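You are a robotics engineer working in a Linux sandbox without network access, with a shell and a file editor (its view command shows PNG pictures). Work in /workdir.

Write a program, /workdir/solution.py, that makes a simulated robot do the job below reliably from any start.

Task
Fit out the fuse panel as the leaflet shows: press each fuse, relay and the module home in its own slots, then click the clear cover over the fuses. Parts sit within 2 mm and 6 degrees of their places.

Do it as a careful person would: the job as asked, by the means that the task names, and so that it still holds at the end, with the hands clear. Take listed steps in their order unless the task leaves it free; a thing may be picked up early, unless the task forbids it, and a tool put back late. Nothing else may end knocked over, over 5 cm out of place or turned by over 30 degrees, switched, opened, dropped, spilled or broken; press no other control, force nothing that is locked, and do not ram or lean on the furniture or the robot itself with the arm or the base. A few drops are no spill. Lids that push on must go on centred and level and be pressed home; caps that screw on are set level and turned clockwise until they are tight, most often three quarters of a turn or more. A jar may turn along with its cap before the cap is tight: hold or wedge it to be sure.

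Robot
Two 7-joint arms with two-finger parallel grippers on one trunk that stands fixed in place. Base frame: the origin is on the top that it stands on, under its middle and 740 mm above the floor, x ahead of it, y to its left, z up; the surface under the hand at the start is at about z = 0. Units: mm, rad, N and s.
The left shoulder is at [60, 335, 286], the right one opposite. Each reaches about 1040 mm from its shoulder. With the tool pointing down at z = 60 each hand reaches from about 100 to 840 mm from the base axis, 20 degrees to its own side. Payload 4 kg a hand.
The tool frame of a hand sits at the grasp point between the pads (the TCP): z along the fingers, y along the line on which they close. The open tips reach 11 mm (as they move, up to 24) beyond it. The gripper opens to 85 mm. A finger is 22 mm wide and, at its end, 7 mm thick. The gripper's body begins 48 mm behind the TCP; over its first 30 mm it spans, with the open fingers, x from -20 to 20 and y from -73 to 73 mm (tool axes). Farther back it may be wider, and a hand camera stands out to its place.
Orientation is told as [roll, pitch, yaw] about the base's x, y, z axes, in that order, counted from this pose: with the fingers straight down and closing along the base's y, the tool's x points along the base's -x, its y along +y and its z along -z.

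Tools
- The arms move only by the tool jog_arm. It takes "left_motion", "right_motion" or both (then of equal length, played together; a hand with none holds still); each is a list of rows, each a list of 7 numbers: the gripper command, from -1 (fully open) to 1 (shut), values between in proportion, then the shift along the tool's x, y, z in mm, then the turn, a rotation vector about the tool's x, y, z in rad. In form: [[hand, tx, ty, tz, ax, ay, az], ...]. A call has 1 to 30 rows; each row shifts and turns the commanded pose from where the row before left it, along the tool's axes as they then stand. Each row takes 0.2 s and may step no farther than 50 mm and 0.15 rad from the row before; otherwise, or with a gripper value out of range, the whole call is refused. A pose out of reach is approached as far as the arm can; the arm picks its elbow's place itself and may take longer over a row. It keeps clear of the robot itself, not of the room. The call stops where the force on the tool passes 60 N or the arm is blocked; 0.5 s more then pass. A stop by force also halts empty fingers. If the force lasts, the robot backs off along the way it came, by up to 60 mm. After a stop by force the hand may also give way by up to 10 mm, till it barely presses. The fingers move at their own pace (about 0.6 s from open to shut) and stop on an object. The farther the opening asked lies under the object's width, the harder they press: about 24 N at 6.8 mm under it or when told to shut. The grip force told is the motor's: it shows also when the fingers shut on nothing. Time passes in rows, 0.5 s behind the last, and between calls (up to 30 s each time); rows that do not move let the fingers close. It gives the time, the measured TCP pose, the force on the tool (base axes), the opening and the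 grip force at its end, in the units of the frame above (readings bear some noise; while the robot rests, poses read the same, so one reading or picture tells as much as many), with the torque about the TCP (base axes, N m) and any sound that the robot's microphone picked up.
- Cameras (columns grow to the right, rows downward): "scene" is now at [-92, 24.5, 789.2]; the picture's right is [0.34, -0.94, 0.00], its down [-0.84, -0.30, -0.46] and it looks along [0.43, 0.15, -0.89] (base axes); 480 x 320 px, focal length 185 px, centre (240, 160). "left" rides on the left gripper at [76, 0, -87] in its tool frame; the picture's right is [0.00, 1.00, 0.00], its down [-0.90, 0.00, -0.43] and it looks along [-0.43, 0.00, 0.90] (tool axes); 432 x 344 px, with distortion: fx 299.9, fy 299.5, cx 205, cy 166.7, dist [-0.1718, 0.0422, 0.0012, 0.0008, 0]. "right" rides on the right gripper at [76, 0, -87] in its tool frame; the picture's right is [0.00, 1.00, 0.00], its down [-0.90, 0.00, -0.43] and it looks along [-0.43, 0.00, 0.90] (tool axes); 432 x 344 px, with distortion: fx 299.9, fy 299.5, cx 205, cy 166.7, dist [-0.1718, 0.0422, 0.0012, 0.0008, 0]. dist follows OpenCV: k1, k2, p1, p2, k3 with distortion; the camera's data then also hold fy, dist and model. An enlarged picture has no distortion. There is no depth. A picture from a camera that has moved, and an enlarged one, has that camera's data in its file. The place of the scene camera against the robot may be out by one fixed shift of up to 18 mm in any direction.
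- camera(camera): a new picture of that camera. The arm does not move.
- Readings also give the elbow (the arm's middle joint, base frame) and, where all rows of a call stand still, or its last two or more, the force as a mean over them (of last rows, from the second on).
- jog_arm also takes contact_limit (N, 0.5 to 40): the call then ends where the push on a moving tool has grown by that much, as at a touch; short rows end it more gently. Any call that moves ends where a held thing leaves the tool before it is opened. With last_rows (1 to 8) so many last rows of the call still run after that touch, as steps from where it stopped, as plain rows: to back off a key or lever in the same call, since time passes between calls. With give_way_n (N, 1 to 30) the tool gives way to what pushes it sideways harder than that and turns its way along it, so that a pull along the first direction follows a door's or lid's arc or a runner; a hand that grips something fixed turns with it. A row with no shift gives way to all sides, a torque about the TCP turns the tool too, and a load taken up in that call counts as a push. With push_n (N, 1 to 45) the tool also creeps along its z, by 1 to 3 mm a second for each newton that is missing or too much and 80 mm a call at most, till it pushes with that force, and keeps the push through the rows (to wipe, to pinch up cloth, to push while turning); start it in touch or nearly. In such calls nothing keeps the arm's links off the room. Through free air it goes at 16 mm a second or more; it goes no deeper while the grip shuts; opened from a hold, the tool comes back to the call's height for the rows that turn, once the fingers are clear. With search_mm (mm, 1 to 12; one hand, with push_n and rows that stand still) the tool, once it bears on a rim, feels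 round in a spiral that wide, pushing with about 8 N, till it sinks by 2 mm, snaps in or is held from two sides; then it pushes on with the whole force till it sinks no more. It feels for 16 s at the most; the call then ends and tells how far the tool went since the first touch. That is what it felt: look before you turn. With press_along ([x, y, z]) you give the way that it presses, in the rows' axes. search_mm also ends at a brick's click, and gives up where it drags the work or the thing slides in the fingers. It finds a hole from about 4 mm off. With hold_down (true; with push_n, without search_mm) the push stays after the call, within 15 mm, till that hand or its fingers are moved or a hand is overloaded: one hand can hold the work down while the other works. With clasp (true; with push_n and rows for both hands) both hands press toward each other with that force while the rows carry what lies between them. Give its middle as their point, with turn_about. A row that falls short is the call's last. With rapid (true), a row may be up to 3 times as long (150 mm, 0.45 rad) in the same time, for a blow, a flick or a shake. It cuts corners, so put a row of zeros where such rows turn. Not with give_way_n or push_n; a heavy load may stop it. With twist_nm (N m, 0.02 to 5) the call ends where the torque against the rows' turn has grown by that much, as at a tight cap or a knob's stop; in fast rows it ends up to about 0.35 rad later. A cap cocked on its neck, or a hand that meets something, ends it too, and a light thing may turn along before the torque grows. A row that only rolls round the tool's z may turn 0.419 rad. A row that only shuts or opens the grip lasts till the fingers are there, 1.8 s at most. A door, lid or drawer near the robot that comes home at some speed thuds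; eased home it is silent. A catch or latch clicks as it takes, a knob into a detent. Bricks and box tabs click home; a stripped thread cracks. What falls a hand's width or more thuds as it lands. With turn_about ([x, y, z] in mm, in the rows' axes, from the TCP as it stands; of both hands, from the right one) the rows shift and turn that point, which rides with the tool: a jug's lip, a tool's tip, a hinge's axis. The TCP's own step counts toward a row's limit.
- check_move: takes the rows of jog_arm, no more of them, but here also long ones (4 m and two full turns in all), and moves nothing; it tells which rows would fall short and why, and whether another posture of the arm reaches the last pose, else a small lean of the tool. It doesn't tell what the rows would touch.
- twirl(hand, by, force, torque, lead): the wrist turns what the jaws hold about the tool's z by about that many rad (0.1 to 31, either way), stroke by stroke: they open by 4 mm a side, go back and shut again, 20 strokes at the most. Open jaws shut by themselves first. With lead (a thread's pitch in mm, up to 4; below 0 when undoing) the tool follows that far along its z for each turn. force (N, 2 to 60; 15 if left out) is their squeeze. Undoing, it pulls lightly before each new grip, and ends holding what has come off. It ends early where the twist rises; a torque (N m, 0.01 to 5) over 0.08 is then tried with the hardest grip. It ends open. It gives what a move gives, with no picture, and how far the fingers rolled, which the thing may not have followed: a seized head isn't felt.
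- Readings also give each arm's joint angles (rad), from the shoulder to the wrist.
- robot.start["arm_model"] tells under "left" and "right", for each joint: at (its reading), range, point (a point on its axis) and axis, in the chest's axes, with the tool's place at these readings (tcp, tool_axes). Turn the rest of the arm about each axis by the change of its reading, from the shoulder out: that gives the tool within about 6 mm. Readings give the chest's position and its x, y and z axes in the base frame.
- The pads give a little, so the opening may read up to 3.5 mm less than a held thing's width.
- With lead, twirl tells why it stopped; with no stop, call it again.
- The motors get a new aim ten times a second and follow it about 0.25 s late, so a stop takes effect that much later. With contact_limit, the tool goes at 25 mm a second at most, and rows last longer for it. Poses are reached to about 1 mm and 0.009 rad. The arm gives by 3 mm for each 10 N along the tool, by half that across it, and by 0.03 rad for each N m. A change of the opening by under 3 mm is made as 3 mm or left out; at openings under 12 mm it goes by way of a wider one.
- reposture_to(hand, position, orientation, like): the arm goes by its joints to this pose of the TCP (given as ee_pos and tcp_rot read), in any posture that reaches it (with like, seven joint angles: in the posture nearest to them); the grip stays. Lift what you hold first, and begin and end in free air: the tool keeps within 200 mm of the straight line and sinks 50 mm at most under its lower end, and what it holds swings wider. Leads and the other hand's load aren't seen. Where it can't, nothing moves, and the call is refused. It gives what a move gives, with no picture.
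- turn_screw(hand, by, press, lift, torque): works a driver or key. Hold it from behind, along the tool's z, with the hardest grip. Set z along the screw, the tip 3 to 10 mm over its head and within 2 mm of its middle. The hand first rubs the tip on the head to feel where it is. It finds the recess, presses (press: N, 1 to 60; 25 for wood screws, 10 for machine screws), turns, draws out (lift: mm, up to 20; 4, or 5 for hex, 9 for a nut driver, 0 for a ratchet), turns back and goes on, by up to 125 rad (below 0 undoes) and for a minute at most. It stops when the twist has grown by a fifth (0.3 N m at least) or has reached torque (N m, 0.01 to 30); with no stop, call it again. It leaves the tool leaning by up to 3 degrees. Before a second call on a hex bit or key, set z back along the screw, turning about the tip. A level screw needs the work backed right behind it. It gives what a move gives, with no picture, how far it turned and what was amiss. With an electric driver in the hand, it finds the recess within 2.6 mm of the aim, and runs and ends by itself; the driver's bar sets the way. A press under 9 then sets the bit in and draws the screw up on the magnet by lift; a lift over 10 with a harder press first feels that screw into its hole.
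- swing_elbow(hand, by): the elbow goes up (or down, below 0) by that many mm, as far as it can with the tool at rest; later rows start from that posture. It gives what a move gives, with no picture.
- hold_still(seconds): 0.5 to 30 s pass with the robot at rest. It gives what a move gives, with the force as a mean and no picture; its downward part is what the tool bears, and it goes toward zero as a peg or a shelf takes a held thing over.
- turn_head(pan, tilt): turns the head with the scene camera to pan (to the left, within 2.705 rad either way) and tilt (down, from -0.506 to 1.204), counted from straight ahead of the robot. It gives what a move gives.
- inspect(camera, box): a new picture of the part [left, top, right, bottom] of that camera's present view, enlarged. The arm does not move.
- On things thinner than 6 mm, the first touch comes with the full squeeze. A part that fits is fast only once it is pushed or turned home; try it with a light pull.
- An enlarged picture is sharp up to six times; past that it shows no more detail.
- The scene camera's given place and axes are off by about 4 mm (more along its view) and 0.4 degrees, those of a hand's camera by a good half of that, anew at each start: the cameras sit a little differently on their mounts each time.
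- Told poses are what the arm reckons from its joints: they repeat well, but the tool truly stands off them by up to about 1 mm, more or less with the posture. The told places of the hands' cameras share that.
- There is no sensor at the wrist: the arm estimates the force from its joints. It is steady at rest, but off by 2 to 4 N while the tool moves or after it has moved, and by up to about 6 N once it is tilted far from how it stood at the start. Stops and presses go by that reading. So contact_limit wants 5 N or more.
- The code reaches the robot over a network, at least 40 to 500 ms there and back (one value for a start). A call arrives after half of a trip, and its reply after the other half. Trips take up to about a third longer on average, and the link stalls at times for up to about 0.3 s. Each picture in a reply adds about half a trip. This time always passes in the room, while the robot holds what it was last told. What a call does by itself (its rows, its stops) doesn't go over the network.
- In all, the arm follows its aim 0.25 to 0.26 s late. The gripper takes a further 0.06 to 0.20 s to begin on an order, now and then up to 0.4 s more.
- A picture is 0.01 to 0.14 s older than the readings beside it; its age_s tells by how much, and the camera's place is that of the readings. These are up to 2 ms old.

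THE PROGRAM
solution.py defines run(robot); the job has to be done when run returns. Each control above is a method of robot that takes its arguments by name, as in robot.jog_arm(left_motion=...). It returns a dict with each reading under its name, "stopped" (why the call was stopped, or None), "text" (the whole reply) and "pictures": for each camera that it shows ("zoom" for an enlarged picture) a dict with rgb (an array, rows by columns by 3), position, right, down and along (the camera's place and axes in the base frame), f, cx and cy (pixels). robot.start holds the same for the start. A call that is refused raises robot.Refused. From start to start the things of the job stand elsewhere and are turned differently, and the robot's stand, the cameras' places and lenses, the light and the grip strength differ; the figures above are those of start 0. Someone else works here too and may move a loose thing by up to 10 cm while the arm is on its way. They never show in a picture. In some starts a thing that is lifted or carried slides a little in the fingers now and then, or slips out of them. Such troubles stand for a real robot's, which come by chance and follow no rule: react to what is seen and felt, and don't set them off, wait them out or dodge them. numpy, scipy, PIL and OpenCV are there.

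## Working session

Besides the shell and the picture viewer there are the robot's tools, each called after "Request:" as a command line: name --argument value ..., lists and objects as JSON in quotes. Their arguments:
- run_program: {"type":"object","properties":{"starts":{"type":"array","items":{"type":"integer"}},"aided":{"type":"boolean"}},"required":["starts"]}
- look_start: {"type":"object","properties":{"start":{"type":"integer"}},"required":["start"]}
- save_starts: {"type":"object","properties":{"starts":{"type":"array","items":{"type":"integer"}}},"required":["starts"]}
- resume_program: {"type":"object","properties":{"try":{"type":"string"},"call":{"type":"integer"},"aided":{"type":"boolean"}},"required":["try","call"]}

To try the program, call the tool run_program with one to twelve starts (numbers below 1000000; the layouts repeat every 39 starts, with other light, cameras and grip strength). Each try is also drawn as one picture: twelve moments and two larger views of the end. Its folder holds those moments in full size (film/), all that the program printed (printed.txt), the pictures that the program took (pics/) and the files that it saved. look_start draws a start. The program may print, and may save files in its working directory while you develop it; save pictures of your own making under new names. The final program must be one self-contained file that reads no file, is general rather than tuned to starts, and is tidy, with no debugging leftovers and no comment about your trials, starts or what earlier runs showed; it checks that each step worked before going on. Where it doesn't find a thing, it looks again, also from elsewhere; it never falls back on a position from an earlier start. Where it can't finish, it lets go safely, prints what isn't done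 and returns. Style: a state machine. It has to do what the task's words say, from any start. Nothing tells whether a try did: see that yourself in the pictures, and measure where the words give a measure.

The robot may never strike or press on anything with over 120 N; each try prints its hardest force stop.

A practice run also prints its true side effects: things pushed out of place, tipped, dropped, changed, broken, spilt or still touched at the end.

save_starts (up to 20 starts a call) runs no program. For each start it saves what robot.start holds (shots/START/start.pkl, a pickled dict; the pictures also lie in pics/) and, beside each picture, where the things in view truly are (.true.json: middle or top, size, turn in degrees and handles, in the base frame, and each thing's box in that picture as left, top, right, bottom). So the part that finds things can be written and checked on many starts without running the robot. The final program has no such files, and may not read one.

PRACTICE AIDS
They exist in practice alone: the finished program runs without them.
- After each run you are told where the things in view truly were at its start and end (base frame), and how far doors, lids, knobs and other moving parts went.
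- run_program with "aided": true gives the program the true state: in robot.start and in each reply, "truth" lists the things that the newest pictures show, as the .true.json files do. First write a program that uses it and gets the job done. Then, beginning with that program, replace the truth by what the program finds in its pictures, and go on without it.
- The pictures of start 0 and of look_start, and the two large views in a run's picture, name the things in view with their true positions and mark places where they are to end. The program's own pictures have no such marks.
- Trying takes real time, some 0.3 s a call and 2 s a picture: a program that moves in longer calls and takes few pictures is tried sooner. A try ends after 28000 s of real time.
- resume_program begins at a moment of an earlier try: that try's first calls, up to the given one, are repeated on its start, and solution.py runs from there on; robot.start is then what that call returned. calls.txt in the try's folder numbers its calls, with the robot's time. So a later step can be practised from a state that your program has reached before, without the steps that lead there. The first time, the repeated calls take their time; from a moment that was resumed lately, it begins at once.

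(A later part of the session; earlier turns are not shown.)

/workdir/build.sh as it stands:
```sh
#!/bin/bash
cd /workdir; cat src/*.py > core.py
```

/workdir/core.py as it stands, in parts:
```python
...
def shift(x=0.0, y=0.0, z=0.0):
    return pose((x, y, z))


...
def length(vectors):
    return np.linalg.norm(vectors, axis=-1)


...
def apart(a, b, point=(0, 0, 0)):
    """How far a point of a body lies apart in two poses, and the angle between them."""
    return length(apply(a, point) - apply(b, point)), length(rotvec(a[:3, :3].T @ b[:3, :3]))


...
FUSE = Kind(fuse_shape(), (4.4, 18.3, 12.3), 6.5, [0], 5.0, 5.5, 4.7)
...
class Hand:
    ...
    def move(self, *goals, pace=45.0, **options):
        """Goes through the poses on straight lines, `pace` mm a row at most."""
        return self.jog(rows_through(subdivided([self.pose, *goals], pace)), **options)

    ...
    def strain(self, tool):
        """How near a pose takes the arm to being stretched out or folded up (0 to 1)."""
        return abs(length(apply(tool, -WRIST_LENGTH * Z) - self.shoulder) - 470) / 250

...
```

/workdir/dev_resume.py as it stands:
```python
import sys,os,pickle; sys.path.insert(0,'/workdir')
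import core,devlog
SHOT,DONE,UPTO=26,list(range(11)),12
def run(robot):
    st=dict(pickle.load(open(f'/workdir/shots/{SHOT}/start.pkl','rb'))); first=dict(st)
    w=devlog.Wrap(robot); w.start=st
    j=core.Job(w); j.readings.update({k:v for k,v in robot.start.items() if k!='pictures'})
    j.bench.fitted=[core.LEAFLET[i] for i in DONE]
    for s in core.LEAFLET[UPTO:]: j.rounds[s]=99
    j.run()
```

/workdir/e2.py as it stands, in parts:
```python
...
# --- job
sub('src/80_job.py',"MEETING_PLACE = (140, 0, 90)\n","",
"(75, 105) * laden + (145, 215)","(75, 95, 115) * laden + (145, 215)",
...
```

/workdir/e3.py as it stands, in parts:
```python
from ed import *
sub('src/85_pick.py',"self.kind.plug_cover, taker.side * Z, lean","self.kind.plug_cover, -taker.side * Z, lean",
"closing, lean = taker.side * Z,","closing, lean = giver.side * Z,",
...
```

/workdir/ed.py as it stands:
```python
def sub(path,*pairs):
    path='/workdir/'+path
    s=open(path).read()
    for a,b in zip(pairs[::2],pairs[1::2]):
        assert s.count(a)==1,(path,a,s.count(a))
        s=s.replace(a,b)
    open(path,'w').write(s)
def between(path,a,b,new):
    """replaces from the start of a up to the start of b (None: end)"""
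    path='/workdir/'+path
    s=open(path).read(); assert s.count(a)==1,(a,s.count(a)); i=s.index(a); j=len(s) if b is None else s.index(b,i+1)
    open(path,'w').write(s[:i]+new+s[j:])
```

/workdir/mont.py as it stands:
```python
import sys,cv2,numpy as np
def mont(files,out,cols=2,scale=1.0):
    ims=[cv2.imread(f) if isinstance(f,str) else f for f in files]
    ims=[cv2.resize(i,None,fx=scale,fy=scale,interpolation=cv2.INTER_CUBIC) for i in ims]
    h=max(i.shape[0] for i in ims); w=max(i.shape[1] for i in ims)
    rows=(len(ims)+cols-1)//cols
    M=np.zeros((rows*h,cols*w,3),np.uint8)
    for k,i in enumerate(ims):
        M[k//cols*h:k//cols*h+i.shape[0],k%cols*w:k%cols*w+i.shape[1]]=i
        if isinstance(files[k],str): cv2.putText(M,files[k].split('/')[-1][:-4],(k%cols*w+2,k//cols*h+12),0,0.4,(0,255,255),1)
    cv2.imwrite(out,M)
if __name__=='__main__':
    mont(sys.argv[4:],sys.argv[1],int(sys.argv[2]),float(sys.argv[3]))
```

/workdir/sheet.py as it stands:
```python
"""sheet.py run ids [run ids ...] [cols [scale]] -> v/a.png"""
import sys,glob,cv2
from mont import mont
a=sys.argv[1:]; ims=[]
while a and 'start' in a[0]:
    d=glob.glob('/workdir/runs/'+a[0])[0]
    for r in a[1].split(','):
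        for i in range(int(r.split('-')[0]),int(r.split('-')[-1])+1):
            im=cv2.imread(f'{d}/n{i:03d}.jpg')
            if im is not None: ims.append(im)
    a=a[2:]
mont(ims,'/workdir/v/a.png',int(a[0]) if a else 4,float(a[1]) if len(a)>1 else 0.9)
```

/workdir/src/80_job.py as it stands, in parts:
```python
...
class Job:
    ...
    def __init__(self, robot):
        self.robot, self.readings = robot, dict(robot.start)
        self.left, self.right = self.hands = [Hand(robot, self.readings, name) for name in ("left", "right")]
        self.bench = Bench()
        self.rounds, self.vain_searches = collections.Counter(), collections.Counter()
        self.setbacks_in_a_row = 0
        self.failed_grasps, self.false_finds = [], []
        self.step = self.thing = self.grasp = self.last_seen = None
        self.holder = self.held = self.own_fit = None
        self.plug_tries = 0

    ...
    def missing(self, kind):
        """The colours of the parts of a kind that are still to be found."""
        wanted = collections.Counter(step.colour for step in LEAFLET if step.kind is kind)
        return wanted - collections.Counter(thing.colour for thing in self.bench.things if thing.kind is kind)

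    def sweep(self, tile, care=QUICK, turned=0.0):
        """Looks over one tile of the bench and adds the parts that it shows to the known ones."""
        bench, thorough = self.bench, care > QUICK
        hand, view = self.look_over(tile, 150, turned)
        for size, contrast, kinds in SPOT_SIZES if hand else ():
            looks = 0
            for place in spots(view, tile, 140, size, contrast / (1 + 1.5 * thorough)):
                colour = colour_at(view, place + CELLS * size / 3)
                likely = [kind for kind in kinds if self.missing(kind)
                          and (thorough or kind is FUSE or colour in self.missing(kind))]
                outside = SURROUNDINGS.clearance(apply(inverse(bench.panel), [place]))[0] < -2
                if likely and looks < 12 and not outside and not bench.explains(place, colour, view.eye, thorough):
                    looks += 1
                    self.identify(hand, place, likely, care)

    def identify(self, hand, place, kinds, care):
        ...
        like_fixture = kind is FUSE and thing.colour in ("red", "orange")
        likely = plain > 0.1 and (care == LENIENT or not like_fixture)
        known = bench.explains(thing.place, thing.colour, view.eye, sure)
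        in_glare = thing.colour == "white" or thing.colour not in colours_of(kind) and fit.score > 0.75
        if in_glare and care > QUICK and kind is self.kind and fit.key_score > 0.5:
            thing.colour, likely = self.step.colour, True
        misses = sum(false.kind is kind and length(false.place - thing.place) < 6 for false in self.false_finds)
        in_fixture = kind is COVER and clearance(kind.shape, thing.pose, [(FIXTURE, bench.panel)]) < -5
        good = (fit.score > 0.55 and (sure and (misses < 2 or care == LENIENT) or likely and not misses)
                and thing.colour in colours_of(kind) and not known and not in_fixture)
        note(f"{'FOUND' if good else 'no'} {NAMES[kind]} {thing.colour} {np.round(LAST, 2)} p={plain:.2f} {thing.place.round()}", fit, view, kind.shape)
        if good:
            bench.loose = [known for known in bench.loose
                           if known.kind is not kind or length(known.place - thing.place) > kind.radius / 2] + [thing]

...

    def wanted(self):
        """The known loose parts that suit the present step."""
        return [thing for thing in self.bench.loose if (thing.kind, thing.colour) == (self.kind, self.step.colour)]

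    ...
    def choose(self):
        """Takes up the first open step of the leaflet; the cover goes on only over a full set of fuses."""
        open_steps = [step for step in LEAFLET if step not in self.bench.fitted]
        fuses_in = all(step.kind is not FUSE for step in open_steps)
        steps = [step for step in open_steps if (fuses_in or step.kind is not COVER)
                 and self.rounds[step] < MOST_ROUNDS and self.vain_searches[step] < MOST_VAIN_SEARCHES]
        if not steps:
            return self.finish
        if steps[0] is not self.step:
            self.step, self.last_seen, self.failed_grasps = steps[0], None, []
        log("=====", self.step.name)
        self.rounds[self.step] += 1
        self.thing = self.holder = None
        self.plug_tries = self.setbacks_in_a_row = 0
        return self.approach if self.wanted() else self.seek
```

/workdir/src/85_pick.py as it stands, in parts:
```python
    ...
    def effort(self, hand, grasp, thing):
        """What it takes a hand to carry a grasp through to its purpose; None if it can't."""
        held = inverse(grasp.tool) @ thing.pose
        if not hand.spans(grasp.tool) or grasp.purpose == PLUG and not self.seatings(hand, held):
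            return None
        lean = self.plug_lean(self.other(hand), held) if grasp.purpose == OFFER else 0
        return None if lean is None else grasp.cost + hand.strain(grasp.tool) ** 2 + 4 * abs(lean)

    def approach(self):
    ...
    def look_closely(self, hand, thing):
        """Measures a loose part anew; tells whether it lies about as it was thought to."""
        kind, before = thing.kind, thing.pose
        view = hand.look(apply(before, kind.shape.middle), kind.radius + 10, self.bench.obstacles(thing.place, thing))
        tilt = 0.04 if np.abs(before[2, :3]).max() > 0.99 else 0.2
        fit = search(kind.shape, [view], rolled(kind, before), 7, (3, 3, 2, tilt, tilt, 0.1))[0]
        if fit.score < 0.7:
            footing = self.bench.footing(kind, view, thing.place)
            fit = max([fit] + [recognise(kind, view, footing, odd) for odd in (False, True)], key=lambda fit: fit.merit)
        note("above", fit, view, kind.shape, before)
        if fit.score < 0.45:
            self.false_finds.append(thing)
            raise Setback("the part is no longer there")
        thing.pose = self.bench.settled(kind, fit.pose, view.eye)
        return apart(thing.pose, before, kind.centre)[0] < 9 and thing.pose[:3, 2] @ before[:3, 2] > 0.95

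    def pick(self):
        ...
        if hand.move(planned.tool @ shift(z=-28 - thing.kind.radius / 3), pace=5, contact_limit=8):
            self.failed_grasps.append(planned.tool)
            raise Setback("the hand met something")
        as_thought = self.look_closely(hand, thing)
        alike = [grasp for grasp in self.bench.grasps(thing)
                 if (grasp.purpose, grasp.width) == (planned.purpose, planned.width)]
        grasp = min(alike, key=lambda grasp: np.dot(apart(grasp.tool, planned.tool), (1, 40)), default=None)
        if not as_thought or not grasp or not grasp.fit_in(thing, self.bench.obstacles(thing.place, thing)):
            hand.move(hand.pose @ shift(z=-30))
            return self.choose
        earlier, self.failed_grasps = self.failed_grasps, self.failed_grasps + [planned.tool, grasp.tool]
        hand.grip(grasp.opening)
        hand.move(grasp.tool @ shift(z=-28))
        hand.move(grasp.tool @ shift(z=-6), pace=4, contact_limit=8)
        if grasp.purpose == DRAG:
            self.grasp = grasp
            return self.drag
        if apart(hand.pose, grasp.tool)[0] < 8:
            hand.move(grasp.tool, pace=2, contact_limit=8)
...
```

```bash
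cd /workdir && grep -v '^\[[0-9]*\] no \|^\[[0-9]*\] --' runs/040_start65/log.txt | sed -n 1,117p | cut -c1-175
```

```text
[8] left [-1.36  0.56 -4.65 -0.01 -0.04  0.02]
[15] right [ 1.76 -0.99  1.68  0.01 -0.03  0.06]
[18] scene panel #0 s=0.81 k=0.73 [228.11  99.51  -5.53  -0.01   0.12   0.03]
[20] sheet #1 s=0.69 k=0.00 [450.8   35.05  -1.97  -0.28   0.52   2.95]
[23] panel #2 s=0.83 k=0.85 [223.47  89.01   0.34   0.02   0.03  -0.02]
[27] FOUND fuse blue [219.36   0.76 143.  ] p=1.38 [121. 227.   3.] #3 s=0.85 k=0.93 [117.43 221.26   3.57 -38.98  82.12  39.52]
[28] FOUND fuse purple [267.8    0.55 112.5 ] p=0.70 [118. 176.   3.] #4 s=0.86 k=0.95 [120.4  169.73   3.39 -85.06  52.99  86.86]
[29] FOUND fuse orange [ 28.66   0.87 154.  ] p=0.64 [ 49. 152.   3.] #5 s=0.85 k=0.82 [  53.18  156.69    3.21   95.87   41.34 -104.25]
[38] FOUND fuse yellow [ 50.5    0.89 135.  ] p=1.24 [266. 204.   8.] #11 s=0.81 k=0.86 [ 271.92  203.86    7.29  121.14  -29.69 -115.55]
[39] FOUND fuse green [134.68   0.69 136.  ] p=1.04 [295. 162.   7.] #12 s=0.83 k=0.94 [294.64 156.57   5.4  -60.76  66.83  70.43]
[42] FOUND relay blue [218.1    0.66 191.  ] p=1.23 [117.  50.  14.] #15 s=0.79 k=0.80 [ 121.54   61.71   12.6   -26.57 -112.22  112.36]
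[45] FOUND cover grey [ 36.     0.18 110.  ] p=0.21 [336. 287.  18.] #18 s=0.81 k=0.74 [336.52 288.58  -0.38   0.38  -1.42 156.52]
[49] FOUND fuse red [  1.19   0.69 220.  ] p=0.89 [304.  43.   3.] #19 s=0.89 k=0.90 [299.25  40.03   3.45 -25.98  84.87  26.41]
[50] FOUND module orange [ 19.42   0.56 249.  ] p=0.27 [359. 124.  13.] #20 s=0.87 k=0.66 [350.27 104.09  12.58 -85.25 -59.07 -87.98]
[60] FOUND relay grey [ 0.  0. 64.] p=0.38 [375.  35.  14.] #21 s=0.83 k=0.78 [ 378.9    48.27   12.02  -22.85 -114.31  114.7 ]
[77] FOUND relay grey [ 30.     0.02 111.  ] p=0.33 [ 120. -180.   14.] #24 s=0.82 k=0.80 [ 118.98 -167.27   13.25   -5.04  126.07 -124.42]
[81] FOUND flasher grey [210.     0.02 118.  ] p=0.14 [ 336. -188.   15.] #25 s=0.79 k=0.78 [ 322.55 -198.72   14.    -72.73   55.7   -21.69]
[81] ===== red fuse (LAMP 10)
[82] grasp right fetch 6.37 18.3 25.3 0.9
[85] above #26 s=0.84 k=0.87 [ 0.15 -1.06  1.2   0.25  0.08  0.12]
[90] width 19.2 [ 0.9 -2.5  6.2] 25.9 [ 0.32 -0.37 -0.89] [ 0.73  0.77 -0.4   1.86  0.54  0.58 -0.89]
[98] ===== red fuse (LAMP 10)
[102] FOUND fuse red [  1.44   0.73 171.  ] p=0.80 [333. -11.   3.] #27 s=0.91 k=0.86 [329.26 -15.5    3.11 -37.16  80.88  39.55]
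[106] grasp left offer 1 18.3 30.3 0.28
[109] above #28 s=0.89 k=0.85 [-1.39  1.    0.06 -0.12  0.58 -0.02]
[114] width 18.3 [-1.9 -0.6  1.1] 26.5 [ 0.32 -0.18 -0.87] [ 0.53  0.84 -0.65  1.85  0.8   0.75  0.62]
[117]    > stopped in row 13 (left hand): the held thing left the tool; the commanded pose is now the measured one
[117] SETBACK red fuse (LAMP 10) hand_over the left hand did not get where it was sent (stopped in row 13 (left hand): the held thing left the tool; the commanded pose is now 
[119] ===== red fuse (LAMP 10)
[123] FOUND fuse red [  1.46   0.85 192.5 ] p=0.67 [338. -31.   3.] #29 s=0.89 k=0.86 [340.04 -25.11   1.75  81.83  55.22 -88.78]
[124] grasp left offer 1 18.3 30.3 0.24
[127] above #30 s=0.90 k=0.89 [-1.36  1.18 -0.09  0.35  1.81  0.73]
[132] width 18.3 [ 0.4 -0.6  0.3] 25.5 [ 0.11  0.26 -0.53] [ 0.86  0.73  0.    1.86 -0.08  0.55 -1.96]
[135]    > stopped in row 7 (left hand): the held thing left the tool; the commanded pose is now the measured one
[135] SETBACK red fuse (LAMP 10) hand_over the left hand did not get where it was sent (stopped in row 7 (left hand): the held thing left the tool; the commanded pose is now t
[137] ===== red fuse (LAMP 10)
[141] FOUND fuse red [  1.57   0.79 169.  ] p=0.66 [321.  69.   3.] #31 s=0.63 k=0.41 [324.49  61.99   5.31 -80.44  59.42  81.73]
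[142] grasp left offer 1 18.3 30.3 0.36
[145] above #32 s=0.52 k=0.15 [-6.85 -0.48  0.39  0.84 28.82 -0.45]
[146] ===== red fuse (LAMP 10)
[149] grasp right offer 1 18.3 30.3 0.4
[152] above #33 s=0.77 k=0.70 [  4.91  -0.34   0.85  -1.3  -29.82   1.71]
[153] ===== red fuse (LAMP 10)
[156] grasp left offer 1 18.3 30.3 0.32
[159] above #34 s=0.43 k=0.49 [  -2.72   -0.07   10.72 -165.75    5.82   57.39]
[159] SETBACK red fuse (LAMP 10) pick the part is no longer there
[161] ===== red fuse (LAMP 10)
[212] FOUND fuse red [  1.64   0.78 186.  ] p=0.53 [321.  68.   3.] #61 s=0.62 k=0.43 [324.44  62.54   5.81 -80.24  59.    81.71]
[213] grasp left offer 1 18.3 30.3 0.36
[216] above #62 s=0.46 k=0.35 [  0.87  -0.76   1.29   0.85 -41.28  -2.91]
[217] ===== red fuse (LAMP 10)
[218] grasp left fetch 6.27 18.3 30.3 0.68
[221] above #63 s=0.76 k=0.64 [ 0.15  0.41  0.03 -0.83 44.93  3.65]
[222] ===== red fuse (LAMP 10)
[223] grasp left offer 1 18.3 30.3 0.4
[226] above #64 s=0.44 k=0.27 [  1.26  -0.4    1.7    0.7  -40.85  -2.61]
[226] SETBACK red fuse (LAMP 10) pick the part is no longer there
[228] ===== red fuse (LAMP 10)
[477] FOUND fuse red [  1.03   0.82 143.5 ] p=0.46 [324.  68.   7.] #164 s=0.71 k=0.22 [323.92  63.49   0.03 -56.35  55.2  104.46]
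[480] grasp left fetch 6.27 18.3 22.8 0.68
[483] above #165 s=0.83 k=0.71 [  1.51   1.32   0.29   1.58  20.52 -14.29]
[484] ===== red fuse (LAMP 10)
[485] grasp left offer 1 18.3 30.3 0.28
[488] above #166 s=0.42 k=0.70 [  -4.09   -0.21    8.12 -166.75    1.53   54.28]
[488] SETBACK red fuse (LAMP 10) pick the part is no longer there
[490] ===== red fuse (LAMP 10)
[569] untwist left [-2.84 -0.32 -1.66  1.63 -0.33  1.49  0.5 ]
[570] untwisted [-1.77  0.25 -1.25  1.63  0.23  1.44 -0.21]
[580] untwist left [-1.76  0.24 -1.24  1.63  0.23  1.44 -0.2 ]
[581] untwisted [-1.2   0.1  -0.49  1.64  0.05  1.42  0.01]
[745] FOUND fuse red [  7.71   0.57 122.  ] p=0.46 [285. 188.   9.] #270 s=0.56 k=0.00 [277.63 189.64   6.8    0.47  95.86   0.5 ]
[746] grasp right drag 10.3 0 0.0 0.0
[749] above #271 s=0.51 k=0.42 [ 3.83  8.34 -4.71 90.   -5.34  3.31]
[750] ===== red fuse (LAMP 10)
[750] SETBACK red fuse (LAMP 10) approach there is no way to take the part
[752] ===== red fuse (LAMP 10)
[838] untwist right [-1.76  0.23 -1.23  1.62  0.22  1.44 -0.19]
[839] untwisted [-1.23  0.1  -0.53  1.64  0.05  1.42 -0.01]
[883] FOUND fuse blue [215.45   0.34  32.  ] p=0.30 [202.  43.  32.] #313 s=0.81 k=0.00 [ 199.31   41.98   26.2   -36.9    -7.62 -174.81]
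[962] FOUND fuse red [  0.4    0.76 199.  ] p=1.11 [322.  69.   3.] #346 s=0.73 k=0.48 [322.65  63.24   5.43 -81.2   62.57  81.56]
[963] grasp left offer 1 18.3 30.3 0.4
[966] above #347 s=0.47 k=0.27 [  1.83  -0.38   0.51  -0.1  -39.28  -4.88]
[967] ===== red fuse (LAMP 10)
[968] grasp left fetch 6.27 18.3 30.3 0.68
[971] above #348 s=0.83 k=0.67 [ 1.02  1.01 -0.44 -1.3  37.9   2.72]
[972] ===== red fuse (LAMP 10)
[973] grasp left offer 1 18.3 30.3 0.4
[976] above #349 s=0.50 k=0.13 [-6.21 -0.4   1.57  0.52 29.19  0.49]
[977] ===== red fuse (LAMP 10)
[980] grasp right offer 1 18.3 30.3 0.4
[983] above #350 s=0.73 k=0.67 [  4.88  -0.28   0.94  -0.99 -29.09   1.52]
[984] ===== red fuse (LAMP 10)
[987] grasp left offer 1 18.3 30.3 0.4
[990] above #351 s=0.47 k=0.36 [  1.7   -0.04   1.84   0.45 -39.92  -3.75]
[991] ===== red fuse (LAMP 10)
[992] grasp left fetch 6.27 18.3 30.3 0.68
[995] above #352 s=0.86 k=0.67 [ 1.31  0.74 -0.53 -1.1  36.54  1.78]
[996] ===== red fuse (LAMP 10)
[997] grasp left offer 1 18.3 30.3 0.28
[1000] above #353 s=0.44 k=0.73 [  -3.3    -0.84    9.99 -164.68    3.45   60.27]
[1000] SETBACK red fuse (LAMP 10) pick the part is no longer there
[1002] ===== red fuse (LAMP 10)
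[1261] FOUND fuse red [ 8.57  0.34 61.  ] p=0.13 [265.  -8.  12.] #459 s=0.63 k=0.00 [264.78  -7.     5.81  12.54  -4.38  90.96]
[1262] grasp right drag 10.3 0 0.0 0.0
[1265] above #460 s=0.77 k=0.00 [   8.63  -10.32    1.24   71.39  -10.2  -162.76]
[1266] ===== red fuse (LAMP 10)
[1266] SETBACK red fuse (LAMP 10) approach there is no way to take the part
[1268] ===== red fuse (LAMP 10)
[1522] FOUND fuse orange [30.45  0.71 94.  ] p=0.36 [181. -81.  20.] #561 s=0.55 k=0.31 [187.26 -80.89  24.67 158.32   0.66 -82.84]
[1526] FOUND fuse red [ 7.5   0.34 70.  ] p=0.15 [184.  -8.  17.] #565 s=0.64 k=0.00 [183.97  -7.44  10.71   1.74  -0.97  89.62]
[1529] grasp left drag 10.3 0 0.0 0.0
[1532] above #566 s=0.51 k=0.00 [   3.51   -4.49    4.29   41.45  -11.75 -170.15]
[1533] ===== red fuse (LAMP 10)
[1534] grasp left plug 0.75 4.4 16.4 0.24
[1537] above #567 s=0.39 k=0.41 [ -2.34  -1.21   4.39  75.72  43.14 -57.31]
[1537] SETBACK red fuse (LAMP 10) pick the part is no longer there
[1539] ===== orange fuse (DIAL 5)
```

```bash
cd /workdir && python sheet.py 040_start65 31,32,33,34,62,63,164,165,166 3 0.9
```

```text
(no output)
```

View /workdir/v/a.png

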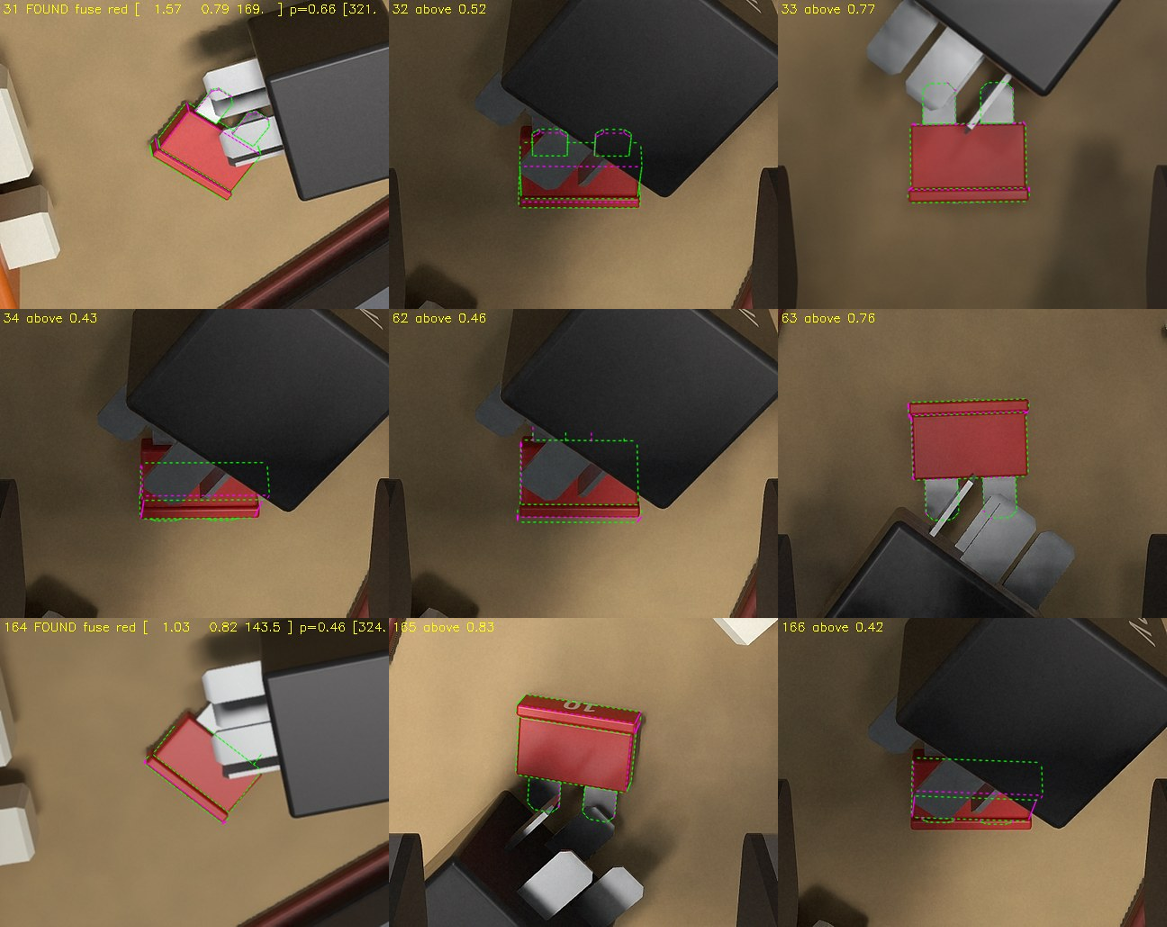

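```bash
cd /workdir && cat src/30_fit.py src/65_spot.py; cat vis.py
```

```text
# --------------------------------------------------------------------------------------- fitting models to pictures

class View:
    """An undistorted picture with its camera's pose and the things known to stand in front of it."""

    def __init__(self, picture, camera, blockers=()):
        self.rgb = np.ascontiguousarray(picture["rgb"])
        self.focal = picture["f"]
        self.centre = np.array([picture["cx"], picture["cy"]]) - 0.5
        self.camera = camera
        self.blockers = list(blockers)
        self.size = np.array(self.rgb.shape[1::-1])
        red, green, blue = np.moveaxis(np.log(self.rgb.astype(np.float32) + 18), 2, 0)
        self.tones = np.dstack([(red + green + blue) / 3, 1.2 * (red - green), 1.2 * (blue - (red + green) / 2)])
        self.blurs = {}

    @property
    def eye(self):
        return self.camera[:3, 3]

    def moved(self, by, blockers=()):
        """The same view told in another frame, with further blockers given in that frame."""
        view = copy.copy(self)
        view.camera = by @ self.camera
        view.blockers = [(shape, by @ where) for shape, where in self.blockers] + list(blockers)
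        return view

    def blurred(self, sigma):
        if sigma not in self.blurs:
            self.blurs[sigma] = cv2.GaussianBlur(self.tones, (0, 0), sigma)
        return self.blurs[sigma]

    def project(self, points):
        local = (np.asarray(points, float) - self.eye) @ self.camera[:3, :3]
        return self.centre + self.focal * local[..., :2] / np.maximum(local[..., 2:], 1)

    def pixel_size(self, points):
        return (points - self.eye) @ self.camera[:3, 2] / self.focal

    def on_level(self, pixels, height):
        """Where the rays through these pixels meet a horizontal plane."""
        slopes = (np.asarray(pixels, float) - self.centre) / self.focal
        rays = np.concatenate([slopes, np.ones_like(slopes[..., :1])], -1) @ self.camera[:3, :3].T
        return self.eye + rays * (height - self.eye[2]) / np.minimum(rays[..., 2:], -1e-3)

    def shows(self, points, border=3):
        pixels = self.project(points)
        clear = ((pixels > border) & (pixels < self.size - 1 - border)).all(1)
        for shape, where in self.blockers:
            back = inverse(where)
            clear &= ~shape.hides(apply(back, points), apply(back, self.eye), 0.8)
        return clear

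    def edges_of(self, shape, where):
        """Points, pixels, pixel normals, weights and key flags of a model's visible edge samples."""
        points, along, weights, keys = shape.seen_from(apply(inverse(where), self.eye))
        points = apply(where, points)
        clear = self.shows(points)
        points, along = points[clear], along[clear] @ where[:3, :3].T
        pixels = self.project(points)
        run = self.project(points + 0.1 * along) - pixels
        weights = weights[clear] * np.minimum(1, length(run) * 10 * self.pixel_size(points))
        return points, pixels, unit(run[:, ::-1] * (1, -1)), weights, keys[clear]

    def find_edges(self, pixels, normals, reach):
        """For each sample the offset along its normal to the likeliest edge within reach, and its strength (0 to 1)."""
        sigma = 1.2 if reach < 9 else 2.0
        steps = np.arange(-int(reach) - 3, int(reach) + 4)
        across = pixels[:, None] + steps[:, None] * normals[:, None]
        along = normals[:, None, ::-1] * (1, -1)
        lanes = [cv2.remap(self.blurred(sigma), (across + along * side).astype(np.float32), None, cv2.INTER_LINEAR,
                           borderMode=cv2.BORDER_REPLICATE) for side in (-2, 0, 2)]
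        profile = sum(lanes) / 3
        slope = length(profile[:, 2:] - profile[:, :-2])
        skew = length(lanes[2] - lanes[0])[:, 2:-2] / 2
        before, peak, after = slope[:, :-2], slope[:, 1:-1], slope[:, 2:]
        height = np.maximum(peak - 0.7 * skew, 0) * sigma / 1.2
        strength = height ** 2 / (height ** 2 + 0.035 ** 2) * ((peak >= before) & (peak > after))
        merit = strength * (height + 1e-6) ** 0.25 * np.exp(-0.5 * (steps[2:-2] / (0.6 * reach)) ** 2)
        best = np.arange(len(pixels)), merit.argmax(1)
        curve = np.maximum(2 * peak[best] - before[best] - after[best], 1e-6)
        return steps[2:-2][best[1]] + np.clip((after[best] - before[best]) / (2 * curve), -0.5, 0.5), strength[best]


class Fit:
    """A fitted pose, with the share of its edges that the pictures bear out: of all, of the contacts' and of those
    that run across the picture."""

    def __init__(self, shape, views, where):
        self.pose = where
        rows = [np.zeros((4, 0))]
        for view in views:
            points, pixels, normals, weight, key = view.edges_of(shape, where)
            if len(points):
                slack = max(1.0, 0.22 / view.pixel_size(points).mean())
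                offsets, strengths = view.find_edges(pixels, normals, 2 * slack)
                hits = strengths * np.exp(-0.5 * (offsets / slack) ** 2)
                rows.append([hits, weight, weight * key, weight * (np.abs(normals[:, 1]) > 0.8)])
        hits, *weights = np.hstack(rows)
        self.score, self.key_score, self.cross_score = weights @ hits / (np.sum(weights, 1) + (3, 1, 1))
        self.merit = self.score + 0.5 * self.key_score


def refine(shape, views, guess, spread, reach=2.0, prior=None):
    """Pulls a model onto the edges within `reach` mm. `spread` tells how far it may stray from the prior pose:
    three shifts and three turns, along the axes of the views' frame."""
    prior = guess if prior is None else prior
    leeway = np.diag(np.asarray(spread, float) ** 2)
    leeway[3:, 3:] += shape.rolling ** 2 * np.outer(guess[:3, 2], guess[:3, 2])
    where, stiffness = guess, np.linalg.inv(leeway)
    for span in (reach, reach, reach / 2, reach / 4, 0.0):
        matches = []
        for view in views:
            points, pixels, normals, weights, _ = view.edges_of(shape, where)
            if len(points) < 4:
                continue
            size = view.pixel_size(points).mean()
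            pixel_span = max(span / size, 0.35 / size, 2.5)
            offsets, strengths = view.find_edges(pixels, normals, pixel_span)
            targets = pixels + offsets[:, None] * normals
            planes = np.column_stack([normals, -((targets - view.centre) * normals).sum(1) / view.focal])
            weights = weights * strengths * min(1, 40 / weights.sum()) / max(0.1, 0.5 * size) ** 2
            matches.append((apply(inverse(where), points), unit(planes) @ view.camera[:3, :3].T,
                            np.tile(view.eye, (len(points), 1)), weights, np.full(len(points), pixel_span * size)))
        if not matches:
            break
        local, planes, eyes, weights, spans = (np.concatenate(column) for column in zip(*matches))
        for tightness in (0.6, 0.4, 0.3):
            points, pivot = apply(where, local), apply(where, shape.middle)
            misses = ((points - eyes) * planes).sum(1)
            trust = weights / (1 + (misses / (tightness * spans)) ** 2) ** 2
            slopes = np.hstack([planes, np.cross(points - pivot, planes)])
            strayed = np.r_[pivot - apply(prior, shape.middle), rotvec(where[:3, :3] @ prior[:3, :3].T)]
            step = -np.linalg.solve(slopes.T * trust @ slopes + stiffness,
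                                    slopes.T @ (trust * misses) + stiffness @ strayed)
            where = pose(pivot + step[:3]) @ turn(step[3:], 1) @ pose(-pivot) @ where
    return Fit(shape, views, where)


def edge_maps(view, shrink, border):
    """Edge strength in eight directions, on a smaller copy of the picture with an empty border."""
    small = cv2.resize(view.blurred(1.2), None, fx=shrink, fy=shrink, interpolation=cv2.INTER_AREA)
    by_x, by_y = (cv2.Sobel(small, cv2.CV_32F, i, 1 - i) / 8 for i in (1, 0))
    xx, xy, yy = (by_x * by_x).sum(2), (by_x * by_y).sum(2), (by_y * by_y).sum(2)
    maps = []
    for angle in np.arange(8) * PI / 8:
        across = np.maximum(xx * np.cos(angle) ** 2 + xy * np.sin(2 * angle) + yy * np.sin(angle) ** 2, 0)
        height = np.maximum(np.sqrt(across) - 1.3 * np.sqrt(np.maximum(xx + yy - across, 0)), 0)
        strength = cv2.GaussianBlur((height / (height + 0.035)).astype(np.float32), (0, 0), 0.9)
        maps.append(np.pad(strength, border))
    return np.array(maps)


def search(shape, views, guesses, radius, spread, slide=Z, keep=6):
    """Slides each guessed pose by up to `radius` across the plane normal to `slide`, and refines the best ones."""
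    view, grain = views[0], length(np.ptp(shape.corners, axis=0)) / 70
    size = view.pixel_size(apply(guesses[0], shape.middle))
    shrink = min(1.0, size / grain)
    border = int(radius * shrink / size) + 2
    maps = edge_maps(view, shrink, border)
    moves = np.array([move for move in itertools.product(range(1 - border, border), repeat=2)
                      if np.hypot(*move) < border])
    ranked = []
    for guess in guesses:
        _, pixels, normals, weights, _ = view.edges_of(shape, guess)
        if weights.sum() < 8:
            continue
        cells = np.round((pixels + 0.5) * shrink - 0.5).astype(int) + border
        sectors = np.round(np.arctan2(normals[:, 1], normals[:, 0]) * 8 / PI).astype(int) % 8
        index = (sectors * maps.shape[1] + cells[:, 1]) * maps.shape[2] + cells[:, 0]
        scores = weights @ maps.take(index[:, None] + moves @ (1, maps.shape[2]), mode="clip") / weights.sum()
        middle = apply(guess, shape.middle)
        ray = view.camera[:3, :3] @ np.r_[(view.project(middle) + moves[scores.argmax()] / shrink - view.centre)
                                          / view.focal, 1]
        landed = view.eye + ray * ((middle - view.eye) @ slide) / (ray @ slide)
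        ranked.append((scores.max(), pose(landed - middle) @ guess))
    ranked.sort(key=lambda entry: -entry[0])
    fits = [refine(shape, views, guess, spread, 3 * grain) for _, guess in ranked[:keep]]
    return sorted(fits, key=lambda fit: -fit.merit) or [Fit(shape, [], guesses[0])]


# ------------------------------------------------------------------------------------------------- spotting the parts

HUES = {"red": 350, "orange": 30, "yellow": 49, "green": 135, "blue": 218, "purple": 268}
CELLS = np.array(list(itertools.product((np.arange(10) + 0.5) / 10 - 0.5, repeat=3)))
LAST = [0, 0, 0]

# For each size of spot: how far round it the bench is bare, the contrast that it usually has, and what it may be.
SPOT_SIZES = ((18, 0.35, (FUSE,)), (32, 0.27, (RELAY, FLASHER)), (60, 0.19, (MODULE, COVER)),
              (32, 0.5, (COVER,)))


def top_view(view, middle, radius, step, height):
    """A picture's tones as seen from straight above, the points that they belong to, and which of these show."""
    offsets = np.arange(-radius, radius + 1, step)
    points = np.stack([*np.meshgrid(offsets, offsets), np.zeros((len(offsets),) * 2)], -1) + (*middle[:2], height)
    tones = cv2.remap(view.blurred(1.2), view.project(points).astype(np.float32), None, cv2.INTER_LINEAR)
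    coarse = points[::3, ::3]
    shown = view.shows(coarse.reshape(-1, 3)).reshape(coarse.shape[:2])
    return tones, points, shown.repeat(3, 0).repeat(3, 1)[:len(offsets), :len(offsets)]


def peaks(scores, least, apart_by):
    """The cells that beat all others near them, the best first."""
    best = cv2.dilate(scores.astype(np.float32), np.ones((2 * apart_by + 1,) * 2))
    cells = np.argwhere((scores.astype(np.float32) >= best) & (scores > least))
    return sorted(map(tuple, cells), key=lambda cell: -scores[cell])


def spots(view, middle, radius, size, least):
    """Places whose colour differs from all that lies about `size` mm round them, the plainest first."""
    cells = 8
    tones, points, shown = top_view(view, middle, radius + size, size / cells, min(20, size - 12))
    tones = cv2.GaussianBlur(tones * np.float32((0.3, 1, 1)), (0, 0), 1.2)
    contrasts = []
    for angle in np.arange(12) * PI / 6:
        roll = np.round(cells * toward(angle)[:2]).astype(int)
        contrast = length(tones - np.roll(tones, roll, (0, 1)))
        contrasts.append(np.where(np.roll(shown, roll, (0, 1)), contrast, np.inf))
    contrasts = np.sort(contrasts, 0)
    scores = np.where(shown & np.isfinite(contrasts[8]), (contrasts[0] + contrasts[1]) / 2, 0)
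    scores, points = scores[cells:-cells, cells:-cells], points[cells:-cells, cells:-cells]
    return [points[cell] for cell in peaks(scores, least, 5)]


def panel_places(view):
    """Places where a grey slab of the panel's size lies on the yellowish bench, the likeliest first."""
    step = 6
    tones, points, shown = top_view(view, (300, 0), 720, step, PANEL_TOP)
    greyness = np.where(shown, tones[..., 2], 0).astype(np.float32)
    sides = [np.roll(cv2.blur(greyness, box), roll, (0, 1))
             for box, roll in (((5, 30), (0, 14)), ((5, 30), (0, -14)), ((20, 5), (23, 0)), ((20, 5), (-23, 0)))]
    scores = cv2.blur(greyness, (19, 31)) - np.sort(sides, 0)[1:].mean(0)
    return [points[cell] * (1, 1, 0) for cell in peaks(scores * (np.abs(points[..., 0] - 300) < 200), 0.05, 10)]


def colour_at(view, points, vivid=False):
    """The name of the colour that the view shows at these points, or at the most vivid of them: glare washes out
    a fuse's upper face, but not its sides."""
    pixels = view.project(points[view.shows(points)]).round().astype(int)
    colours = view.rgb[pixels[:, 1], pixels[:, 0]].astype(float)
    if not len(colours):
        return None
    brightness = colours.max(1)
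    if vivid:
        vividness = np.ptp(colours, axis=1) / (brightness + 150)
        colours = colours[vividness >= np.percentile(vividness, 90)]
    else:
        colours = colours[brightness <= max(240, np.percentile(brightness, 20))]
    hue, saturation, value = cv2.cvtColor(np.median(colours, 0).astype(np.float32)[None, None], cv2.COLOR_RGB2HSV)[0, 0]
    LAST[:] = hue, saturation, value
    name = min(HUES, key=lambda name: abs(wrap(np.radians(hue - HUES[name]))))
    palest = 0.42 if name == "orange" else 0.2 if name == "yellow" and vivid else 0.3
    faintest = 0.06 if vivid else 0.15
    if saturation > palest and saturation * value / (value + 150) > faintest:
        return name
    return "white" if vivid and value > 205 else "grey"


def colour_of(view, kind, where):
    inside = kind.size - 0.8 if kind is FUSE else 0.7 * kind.size
    return colour_at(view, apply(where, kind.centre + CELLS * inside), vivid=kind is FUSE)


def standing_out(view, kind, where):
    """By how much a part's body differs more from nearly all that lies round it than it does in itself."""
    points = apply(where, kind.centre + CELLS * kind.size)
    pixels = view.project(points[view.shows(points)])
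    if len(pixels) < 0.15 * len(points):
        return 0.0
    outside = cv2.fillConvexPoly(np.ones(view.rgb.shape[:2], np.uint8), cv2.convexHull(pixels.astype(np.int32)), 0)
    distances = cv2.distanceTransform(outside, cv2.DIST_L2, 3) * view.pixel_size(points).mean() / np.sqrt(kind.radius)
    tones = view.blurred(1.2) * (0.3, 1, 1)
    contrasts = length(tones - np.median(tones[distances == 0], 0))
    return np.percentile(contrasts[(distances > 0.5) & (distances < 1)], 15) - np.median(contrasts[distances == 0])


def resting_poses(kind, place, odd):
    """The poses in which a part usually rests at a place, or the odd ones: tilted, on end or sunk in a hole."""
    lying = [turn(Y, PI / 2) @ turn(Z, roll) for roll in kind.rolls[::1 + 2 * (kind is FLASHER)]]
    attitudes = [np.eye(4)] if kind is COVER else lying
    if odd:
        tilt = 0.55 if kind is FUSE else 0.3
        attitudes = [turn(axis, tilt) @ attitude for attitude in attitudes[:2] for axis in (X, Y, -X, -Y)]
        attitudes += [turn(X, PI), turn(X, PI / 2)]
        attitudes += [turn(Y, PI / 2), turn(Y, PI - 0.4)] if kind is COVER else [np.eye(4)]
    rests = [(attitude, 0) for attitude in attitudes]
    if odd and kind is not COVER and place[2] > 10:
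        rests += [(turn(Y, tilt), HOLE_DEPTH) for tilt in ((0, 0.5) if kind is FUSE else (0,))]
    return [pose(place - Z * (apply(attitude, kind.shape.corners - kind.centre)[:, 2].min() + sunk))
            @ turn(Z, heading) @ attitude @ pose(-kind.centre)
            for attitude, sunk in rests for heading in np.arange(24) * PI / 12]


def recognise(kind, view, place, odd):
    """The best fit of a kind of part that rests near a place."""
    tilt = 0.25 if odd else 0.06
    return search(kind.shape, [view], resting_poses(kind, place, odd), 4 + kind.radius / 2,
                  (9, 9, 3, tilt, tilt, 1))[0]


def rolled(kind, where):
    """The poses that a part's body can't tell from the given one."""
    return [where @ turn(Z, roll) for roll in kind.rolls]
from core import *
import pickle
from mont import mont
np.set_printoptions(precision=2,suppress=True,linewidth=200)
def told(p): return frame(p['position'],p['right'],p['along'])
def overlay(view,items,scale=1.5,text=''):
    im=cv2.resize(view.rgb[...,::-1],None,fx=scale,fy=scale,interpolation=cv2.INTER_CUBIC)
    for shape,w in items:
        P,px,n,wt,k=view.edges_of(shape,w)
        for p,q,ww in zip(px,n,wt):
            c=(p+.5)*scale-.5; t=np.array([q[1],-q[0]])*1.5
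            cv2.line(im,tuple(np.round((c-t)*16).astype(int)),tuple(np.round((c+t)*16).astype(int)),(0,255,0) if ww>.4 else (255,0,255),1,cv2.LINE_AA,4)
    cv2.putText(im,text,(3,14),0,.45,(0,255,255),1)
    return im
def bundle(make,par,free,views,poses,spread,iters=4,reach=1.0,verbose=True):
    """dims + per-view pose; make(par)->Shape"""
    par=dict(par); priors=list(poses); poses=list(poses)
    for it in range(iters):
        S=make(par); Sd=[make({**par,k:par[k]+1e-3}) for k in free]
        nf=len(free); H=np.eye(nf)/3.**2; g=np.zeros(nf); sc=[]
        for i,v in enumerate(views):
            f=refine(S,[v],poses[i],spread,reach,priors[i]); poses[i]=w=f.pose; sc.append(f.score)
            P,px,n,wt,_=v.edges_of(S,w); size=v.pixel_size(P).mean(); span=max(3,reach*(1 if it<iters-2 else .4)/size)
            off,st=v.find_edges(px,n,span)
            pl=unit(np.column_stack([n,-((px+off[:,None]*n-v.centre)*n).sum(1)/v.focal]))@v.camera[:3,:3].T
            r=((P-v.eye)*pl).sum(1); W=wt*st/(1+(r/(.5*span*size))**2)**2/max(.1,size)**2
            L=apply(inverse(w),P); idx=((L[:,None]-S.samples[None,:,:3])**2).sum(2).argmin(1)
            J=np.column_stack([(((s.samples[idx,:3]-S.samples[idx,:3])*1e3@w[:3,:3].T)*pl).sum(1) if len(s.samples)==len(S.samples) else 0*r for s in Sd])
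            Jp=np.hstack([pl,np.cross(P-apply(w,S.middle),pl)])
            A=Jp.T*W@Jp+np.diag(1/np.array(spread)**2); B=Jp.T*W@J
            strayed=np.r_[apply(w,S.middle)-apply(priors[i],S.middle),rotvec(w[:3,:3]@priors[i][:3,:3].T)]
            H+=J.T*W@J-B.T@np.linalg.solve(A,B); g+=J.T@(W*r)-B.T@np.linalg.solve(A,Jp.T@(W*r)+strayed/np.array(spread)**2)
        d=-np.linalg.solve(H,g)
        for k,x in zip(free,d): par[k]+=x
    if verbose: print({k:(round(float(par[k]),2),round(float(s),2)) for k,s in zip(free,np.sqrt(np.diag(np.linalg.inv(H))))},np.round(sc,2))
    return par,poses
import json
from PIL import Image
def load(path):
    path=path.replace('.png','').replace('.json','')
    p=json.load(open(path+'.json')); p['rgb']=np.array(Image.open(path+'.png').convert('RGB')); return p
def vec(M): return np.r_[M[:3,3],np.degrees(rotvec(M))]
def views(run):
    """the noted views of a run: dicts with i,text,view,shape,pose"""
    import core,glob
    d=glob.glob('/workdir/runs/'+run)[0]; f=open(d+'/views.pkl','rb'); out=[]
    while True:
        try: out.append(pickle.load(f))
        except EOFError: break
    for o in out: o['dir']=d
    return out
def view_of(o):
    import core
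    return View(load(pic_of(o)),o['camera'],[(eval(n.replace('STAND','FEET'),vars(core)),w) for n,w in o['blockers']])

_TH={}
def pic_of(o):
    import glob,os
    d=o['dir']; th=lambda f: cv2.resize(cv2.imread(f),(27,21),interpolation=cv2.INTER_AREA)[2:].astype(np.int16)
    if d not in _TH:
        c=d+'/thumbs.pkl'
        if not os.path.exists(c):
            F=sorted(glob.glob(d+'/pics/*zoom.png')); pickle.dump((F,np.array([th(f) for f in F])),open(c,'wb'))
        _TH[d]=pickle.load(open(c,'rb'))
    F,T=_TH[d]; return F[np.abs(T-th(f"{d}/n{o['i']:03d}.jpg")).mean((1,2,3)).argmin()]
```

```bash
cd /workdir && grep -h ' above #' runs/04[0]_start*/log.txt runs/037_start2[0-3578]/log.txt | sed 's/.*s=\([0-9.]*\) k=.*/\1/' | sort -n | awk '{a[int($1*10)]++} END{for(i=0;i<10;i++) print i/10, a[i]+0}' | tr '\n' ';'; python - <<'E'
from ed import *
sub('src/80_job.py',
"self.failed_grasps, self.false_finds = [], []",
"self.failed_grasps, self.poor_views, self.false_finds = [], [], []",
'''        """Looks over one tile of the bench and adds the parts that it shows to the known ones."""
''',
'''        """Looks over one tile of the bench and adds the parts that it shows to the known ones: those that are missing,
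        and any bigger one that has come to lie next to the present step's part."""
''',
'''                likely = [kind for kind in kinds if self.missing(kind)
                          and (thorough or kind is FUSE or colour in self.missing(kind))]
''',
'''                next_to = self.last_seen is not None and length((place - self.last_seen)[:2]) < 70
                likely = [kind for kind in kinds if next_to and kind is not FUSE
                          or self.missing(kind) and (thorough or kind is FUSE or colour in self.missing(kind))]
''',
'''        good = (fit.score > 0.55 and (sure''',
'''        least = 0.55 if kind is FUSE or thing.colour in self.missing(kind) else 0.7 if keyed else 0.8
        good = (fit.score > least and (sure''',
'''    def wanted(self):''',
'''    def look_round(self):
        self.sweep(self.last_seen * (1, 1, 0))
        return self.choose

    def wanted(self):''',
"self.step, self.last_seen, self.failed_grasps = steps[0], None, []",
"self.step, self.last_seen, self.failed_grasps, self.poor_views = steps[0], None, [], []")
sub('src/85_pick.py',
'''        return None if lean is None else grasp.cost + hand.strain(grasp.tool) ** 2 + 4 * abs(lean)
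''',
'''        poor_views = sum(np.dot(apart(grasp.tool, tool), (1, 40)) < 50 for tool in self.poor_views)
        return None if lean is None else grasp.cost + hand.strain(grasp.tool) ** 2 + 4 * abs(lean) + 3 * poor_views
''',
'''        if fit.score < 0.45:
            self.false_finds.append(thing)
''',
'''        self.poor_views += [self.grasp.tool] * bool(fit.score < 0.6)
        if fit.score < 0.45:
            self.false_finds.append(thing)
''',
'''            hand.move(hand.pose @ shift(z=-30))
            return self.choose
''',
'''            hand.move(hand.pose @ shift(z=-30))
            return self.choose if as_thought else self.look_round
''')
E
./build.sh; sed -i 's/^SHOT,DONE,UPTO=.*/SHOT,DONE,UPTO=65,[],1/' dev_resume.py; grep -n "last_seen" src/*.py | cut -c1-140
```

```text
0 5;0.1 1;0.2 0;0.3 2;0.4 10;0.5 5;0.6 8;0.7 59;0.8 169;0.9 48;src/80_job.py:22:        self.step = self.thing = self.grasp = self.last_seen = None
src/80_job.py:175:                next_to = self.last_seen is not None and length((place - self.last_seen)[:2]) < 70
src/80_job.py:224:        self.sweep(self.last_seen * (1, 1, 0))
src/80_job.py:234:        if self.last_seen is not None:
src/80_job.py:235:            tiles = sorted([self.last_seen * (1, 1, 0), *tiles], key=lambda tile: length(tile - self.last_seen))
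src/80_job.py:236:        near = [(tile, care, 0) for care in (QUICK, THOROUGH) for tile in tiles[:2] if self.last_seen is not None]
src/80_job.py:254:            self.step, self.last_seen, self.failed_grasps, self.poor_views = steps[0], None, [], []
src/85_pick.py:47:                self.thing, self.grasp, self.holder, self.last_seen = thing, grasp, hand, thing.place
src/85_pick.py:52:        self.last_seen, self.failed_grasps = self.thing.place, []
src/85_pick.py:121:                self.last_seen = thing.place + way
src/85_pick.py:150:                self.last_seen = place
src/90_plug.py:76:        self.last_seen = self.seat[:3, 3]
src/90_plug.py:102:            self.last_seen = self.holder.pose[:3, 3]
src/90_plug.py:115:            self.last_seen = keeper.pose[:3, 3]
```

Request:
save_starts --starts '[65]'

```text
shots/65: start.pkl, pics/000_scene.true.json, pics/000_right.true.json, pics/000_left.true.json
```

```bash
cd /workdir && grep '=====\|SETBACK\|grasp \|drag' runs/040_start24/log.txt | grep -v '\-\- ' | cut -c1-110 | awk '{printf "%s | ", $0} END{print ""}' | sed 's/===== /\n/g' | cut -c1-260
```

```text
[85] 
red fuse (LAMP 10) | [88] grasp left offer 1 18.3 30.3 0.4 | [133] 
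orange fuse (DIAL 5) | [273] grasp left fetch 5.37 18.3 30.3 0.7 | [277] 
orange fuse (DIAL 5) | [278] grasp left offer 1 18.3 30.3 0.4 | [281] SETBACK orange fuse (DIAL 5) pick the part is no longer there | [283] 
orange fuse (DIAL 5) | [514] grasp right drag 9 0 0.0 0.0 | [517] SETBACK orange fuse (DIAL 5) pick the part is no longer there | [519] 
orange fuse (DIAL 5) | [735] grasp right fetch 8.37 18.3 30.3 0.27 | [740] 
orange fuse (DIAL 5) | [741] grasp right drag 9 0 0.0 0.0 | [747] drag [15.  0.  0.] | [750] 
orange fuse (DIAL 5) | [896] grasp left fetch 6.27 18.3 30.3 0.61 | [912] 
orange fuse (DIAL 5) | [917] grasp left offer 1 18.3 30.3 0.32 | [963] 
green fuse (MAIN 30) | [967] grasp left offer 1 18.3 30.3 0.28 | [1012] 
yellow fuse (FAN 20) | [1016] grasp left offer 1 18.3 30.3 0.36 | [1061] 
blue fuse (IGN 15) | [1062] grasp right fetch -3 18.3 30.3 1.0 | [1071] SETBACK blue fuse (IGN 15) pick the fingers did not shut on the part | [1073] 
blue fuse (IGN 15) | [1077] grasp left offer 1 18.3 30.3 0.24 | [1080] SETBACK blue fuse (IGN 15) pick the part is no longer there | [1082] 
blue fuse (IGN 15) | [1087] grasp left offer 1 18.3 30.3 0.4 | [1132] 
purple fuse (TAIL 3) | [1137] grasp left fetch 5.37 18.3 30.3 0.9 | [1153] 
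purple fuse (TAIL 3) | [1158] grasp left offer 1 18.3 30.3 0.28 | [1204] 
black relay (START) | [1205] grasp right offer 1 28.0 40.0 0.32 | [1251] 
blue relay (BEAM) | [1252] grasp left fetch 5.56 28.0 40.0 0.64 | [1268] 
blue relay (BEAM) | [1273] grasp left fetch 5.56 28.0 40.0 0.64 | [1289] 
blue relay (BEAM) | [1294] grasp left fetch 5.56 28.0 40.0 0.64 | [1310] 
blue relay (BEAM) | [1317] grasp right offer 1 28.0 40.0 0.32 | [1362] 
black relay (HORN) | [1363] grasp left offer 1 28.0 40.0 0.32 | [1408] 
ignition module | [1412] grasp left offer 1 58.0 70.0 0.32 | [1457] 
flasher relay | [1458] grasp right offer 1 30.0 37.0 0.4 | [1503] 
fuse cover | [1504] grasp left plug 1.2 8.0 20.0 0.24 | grep: warning: stray \ before -
```

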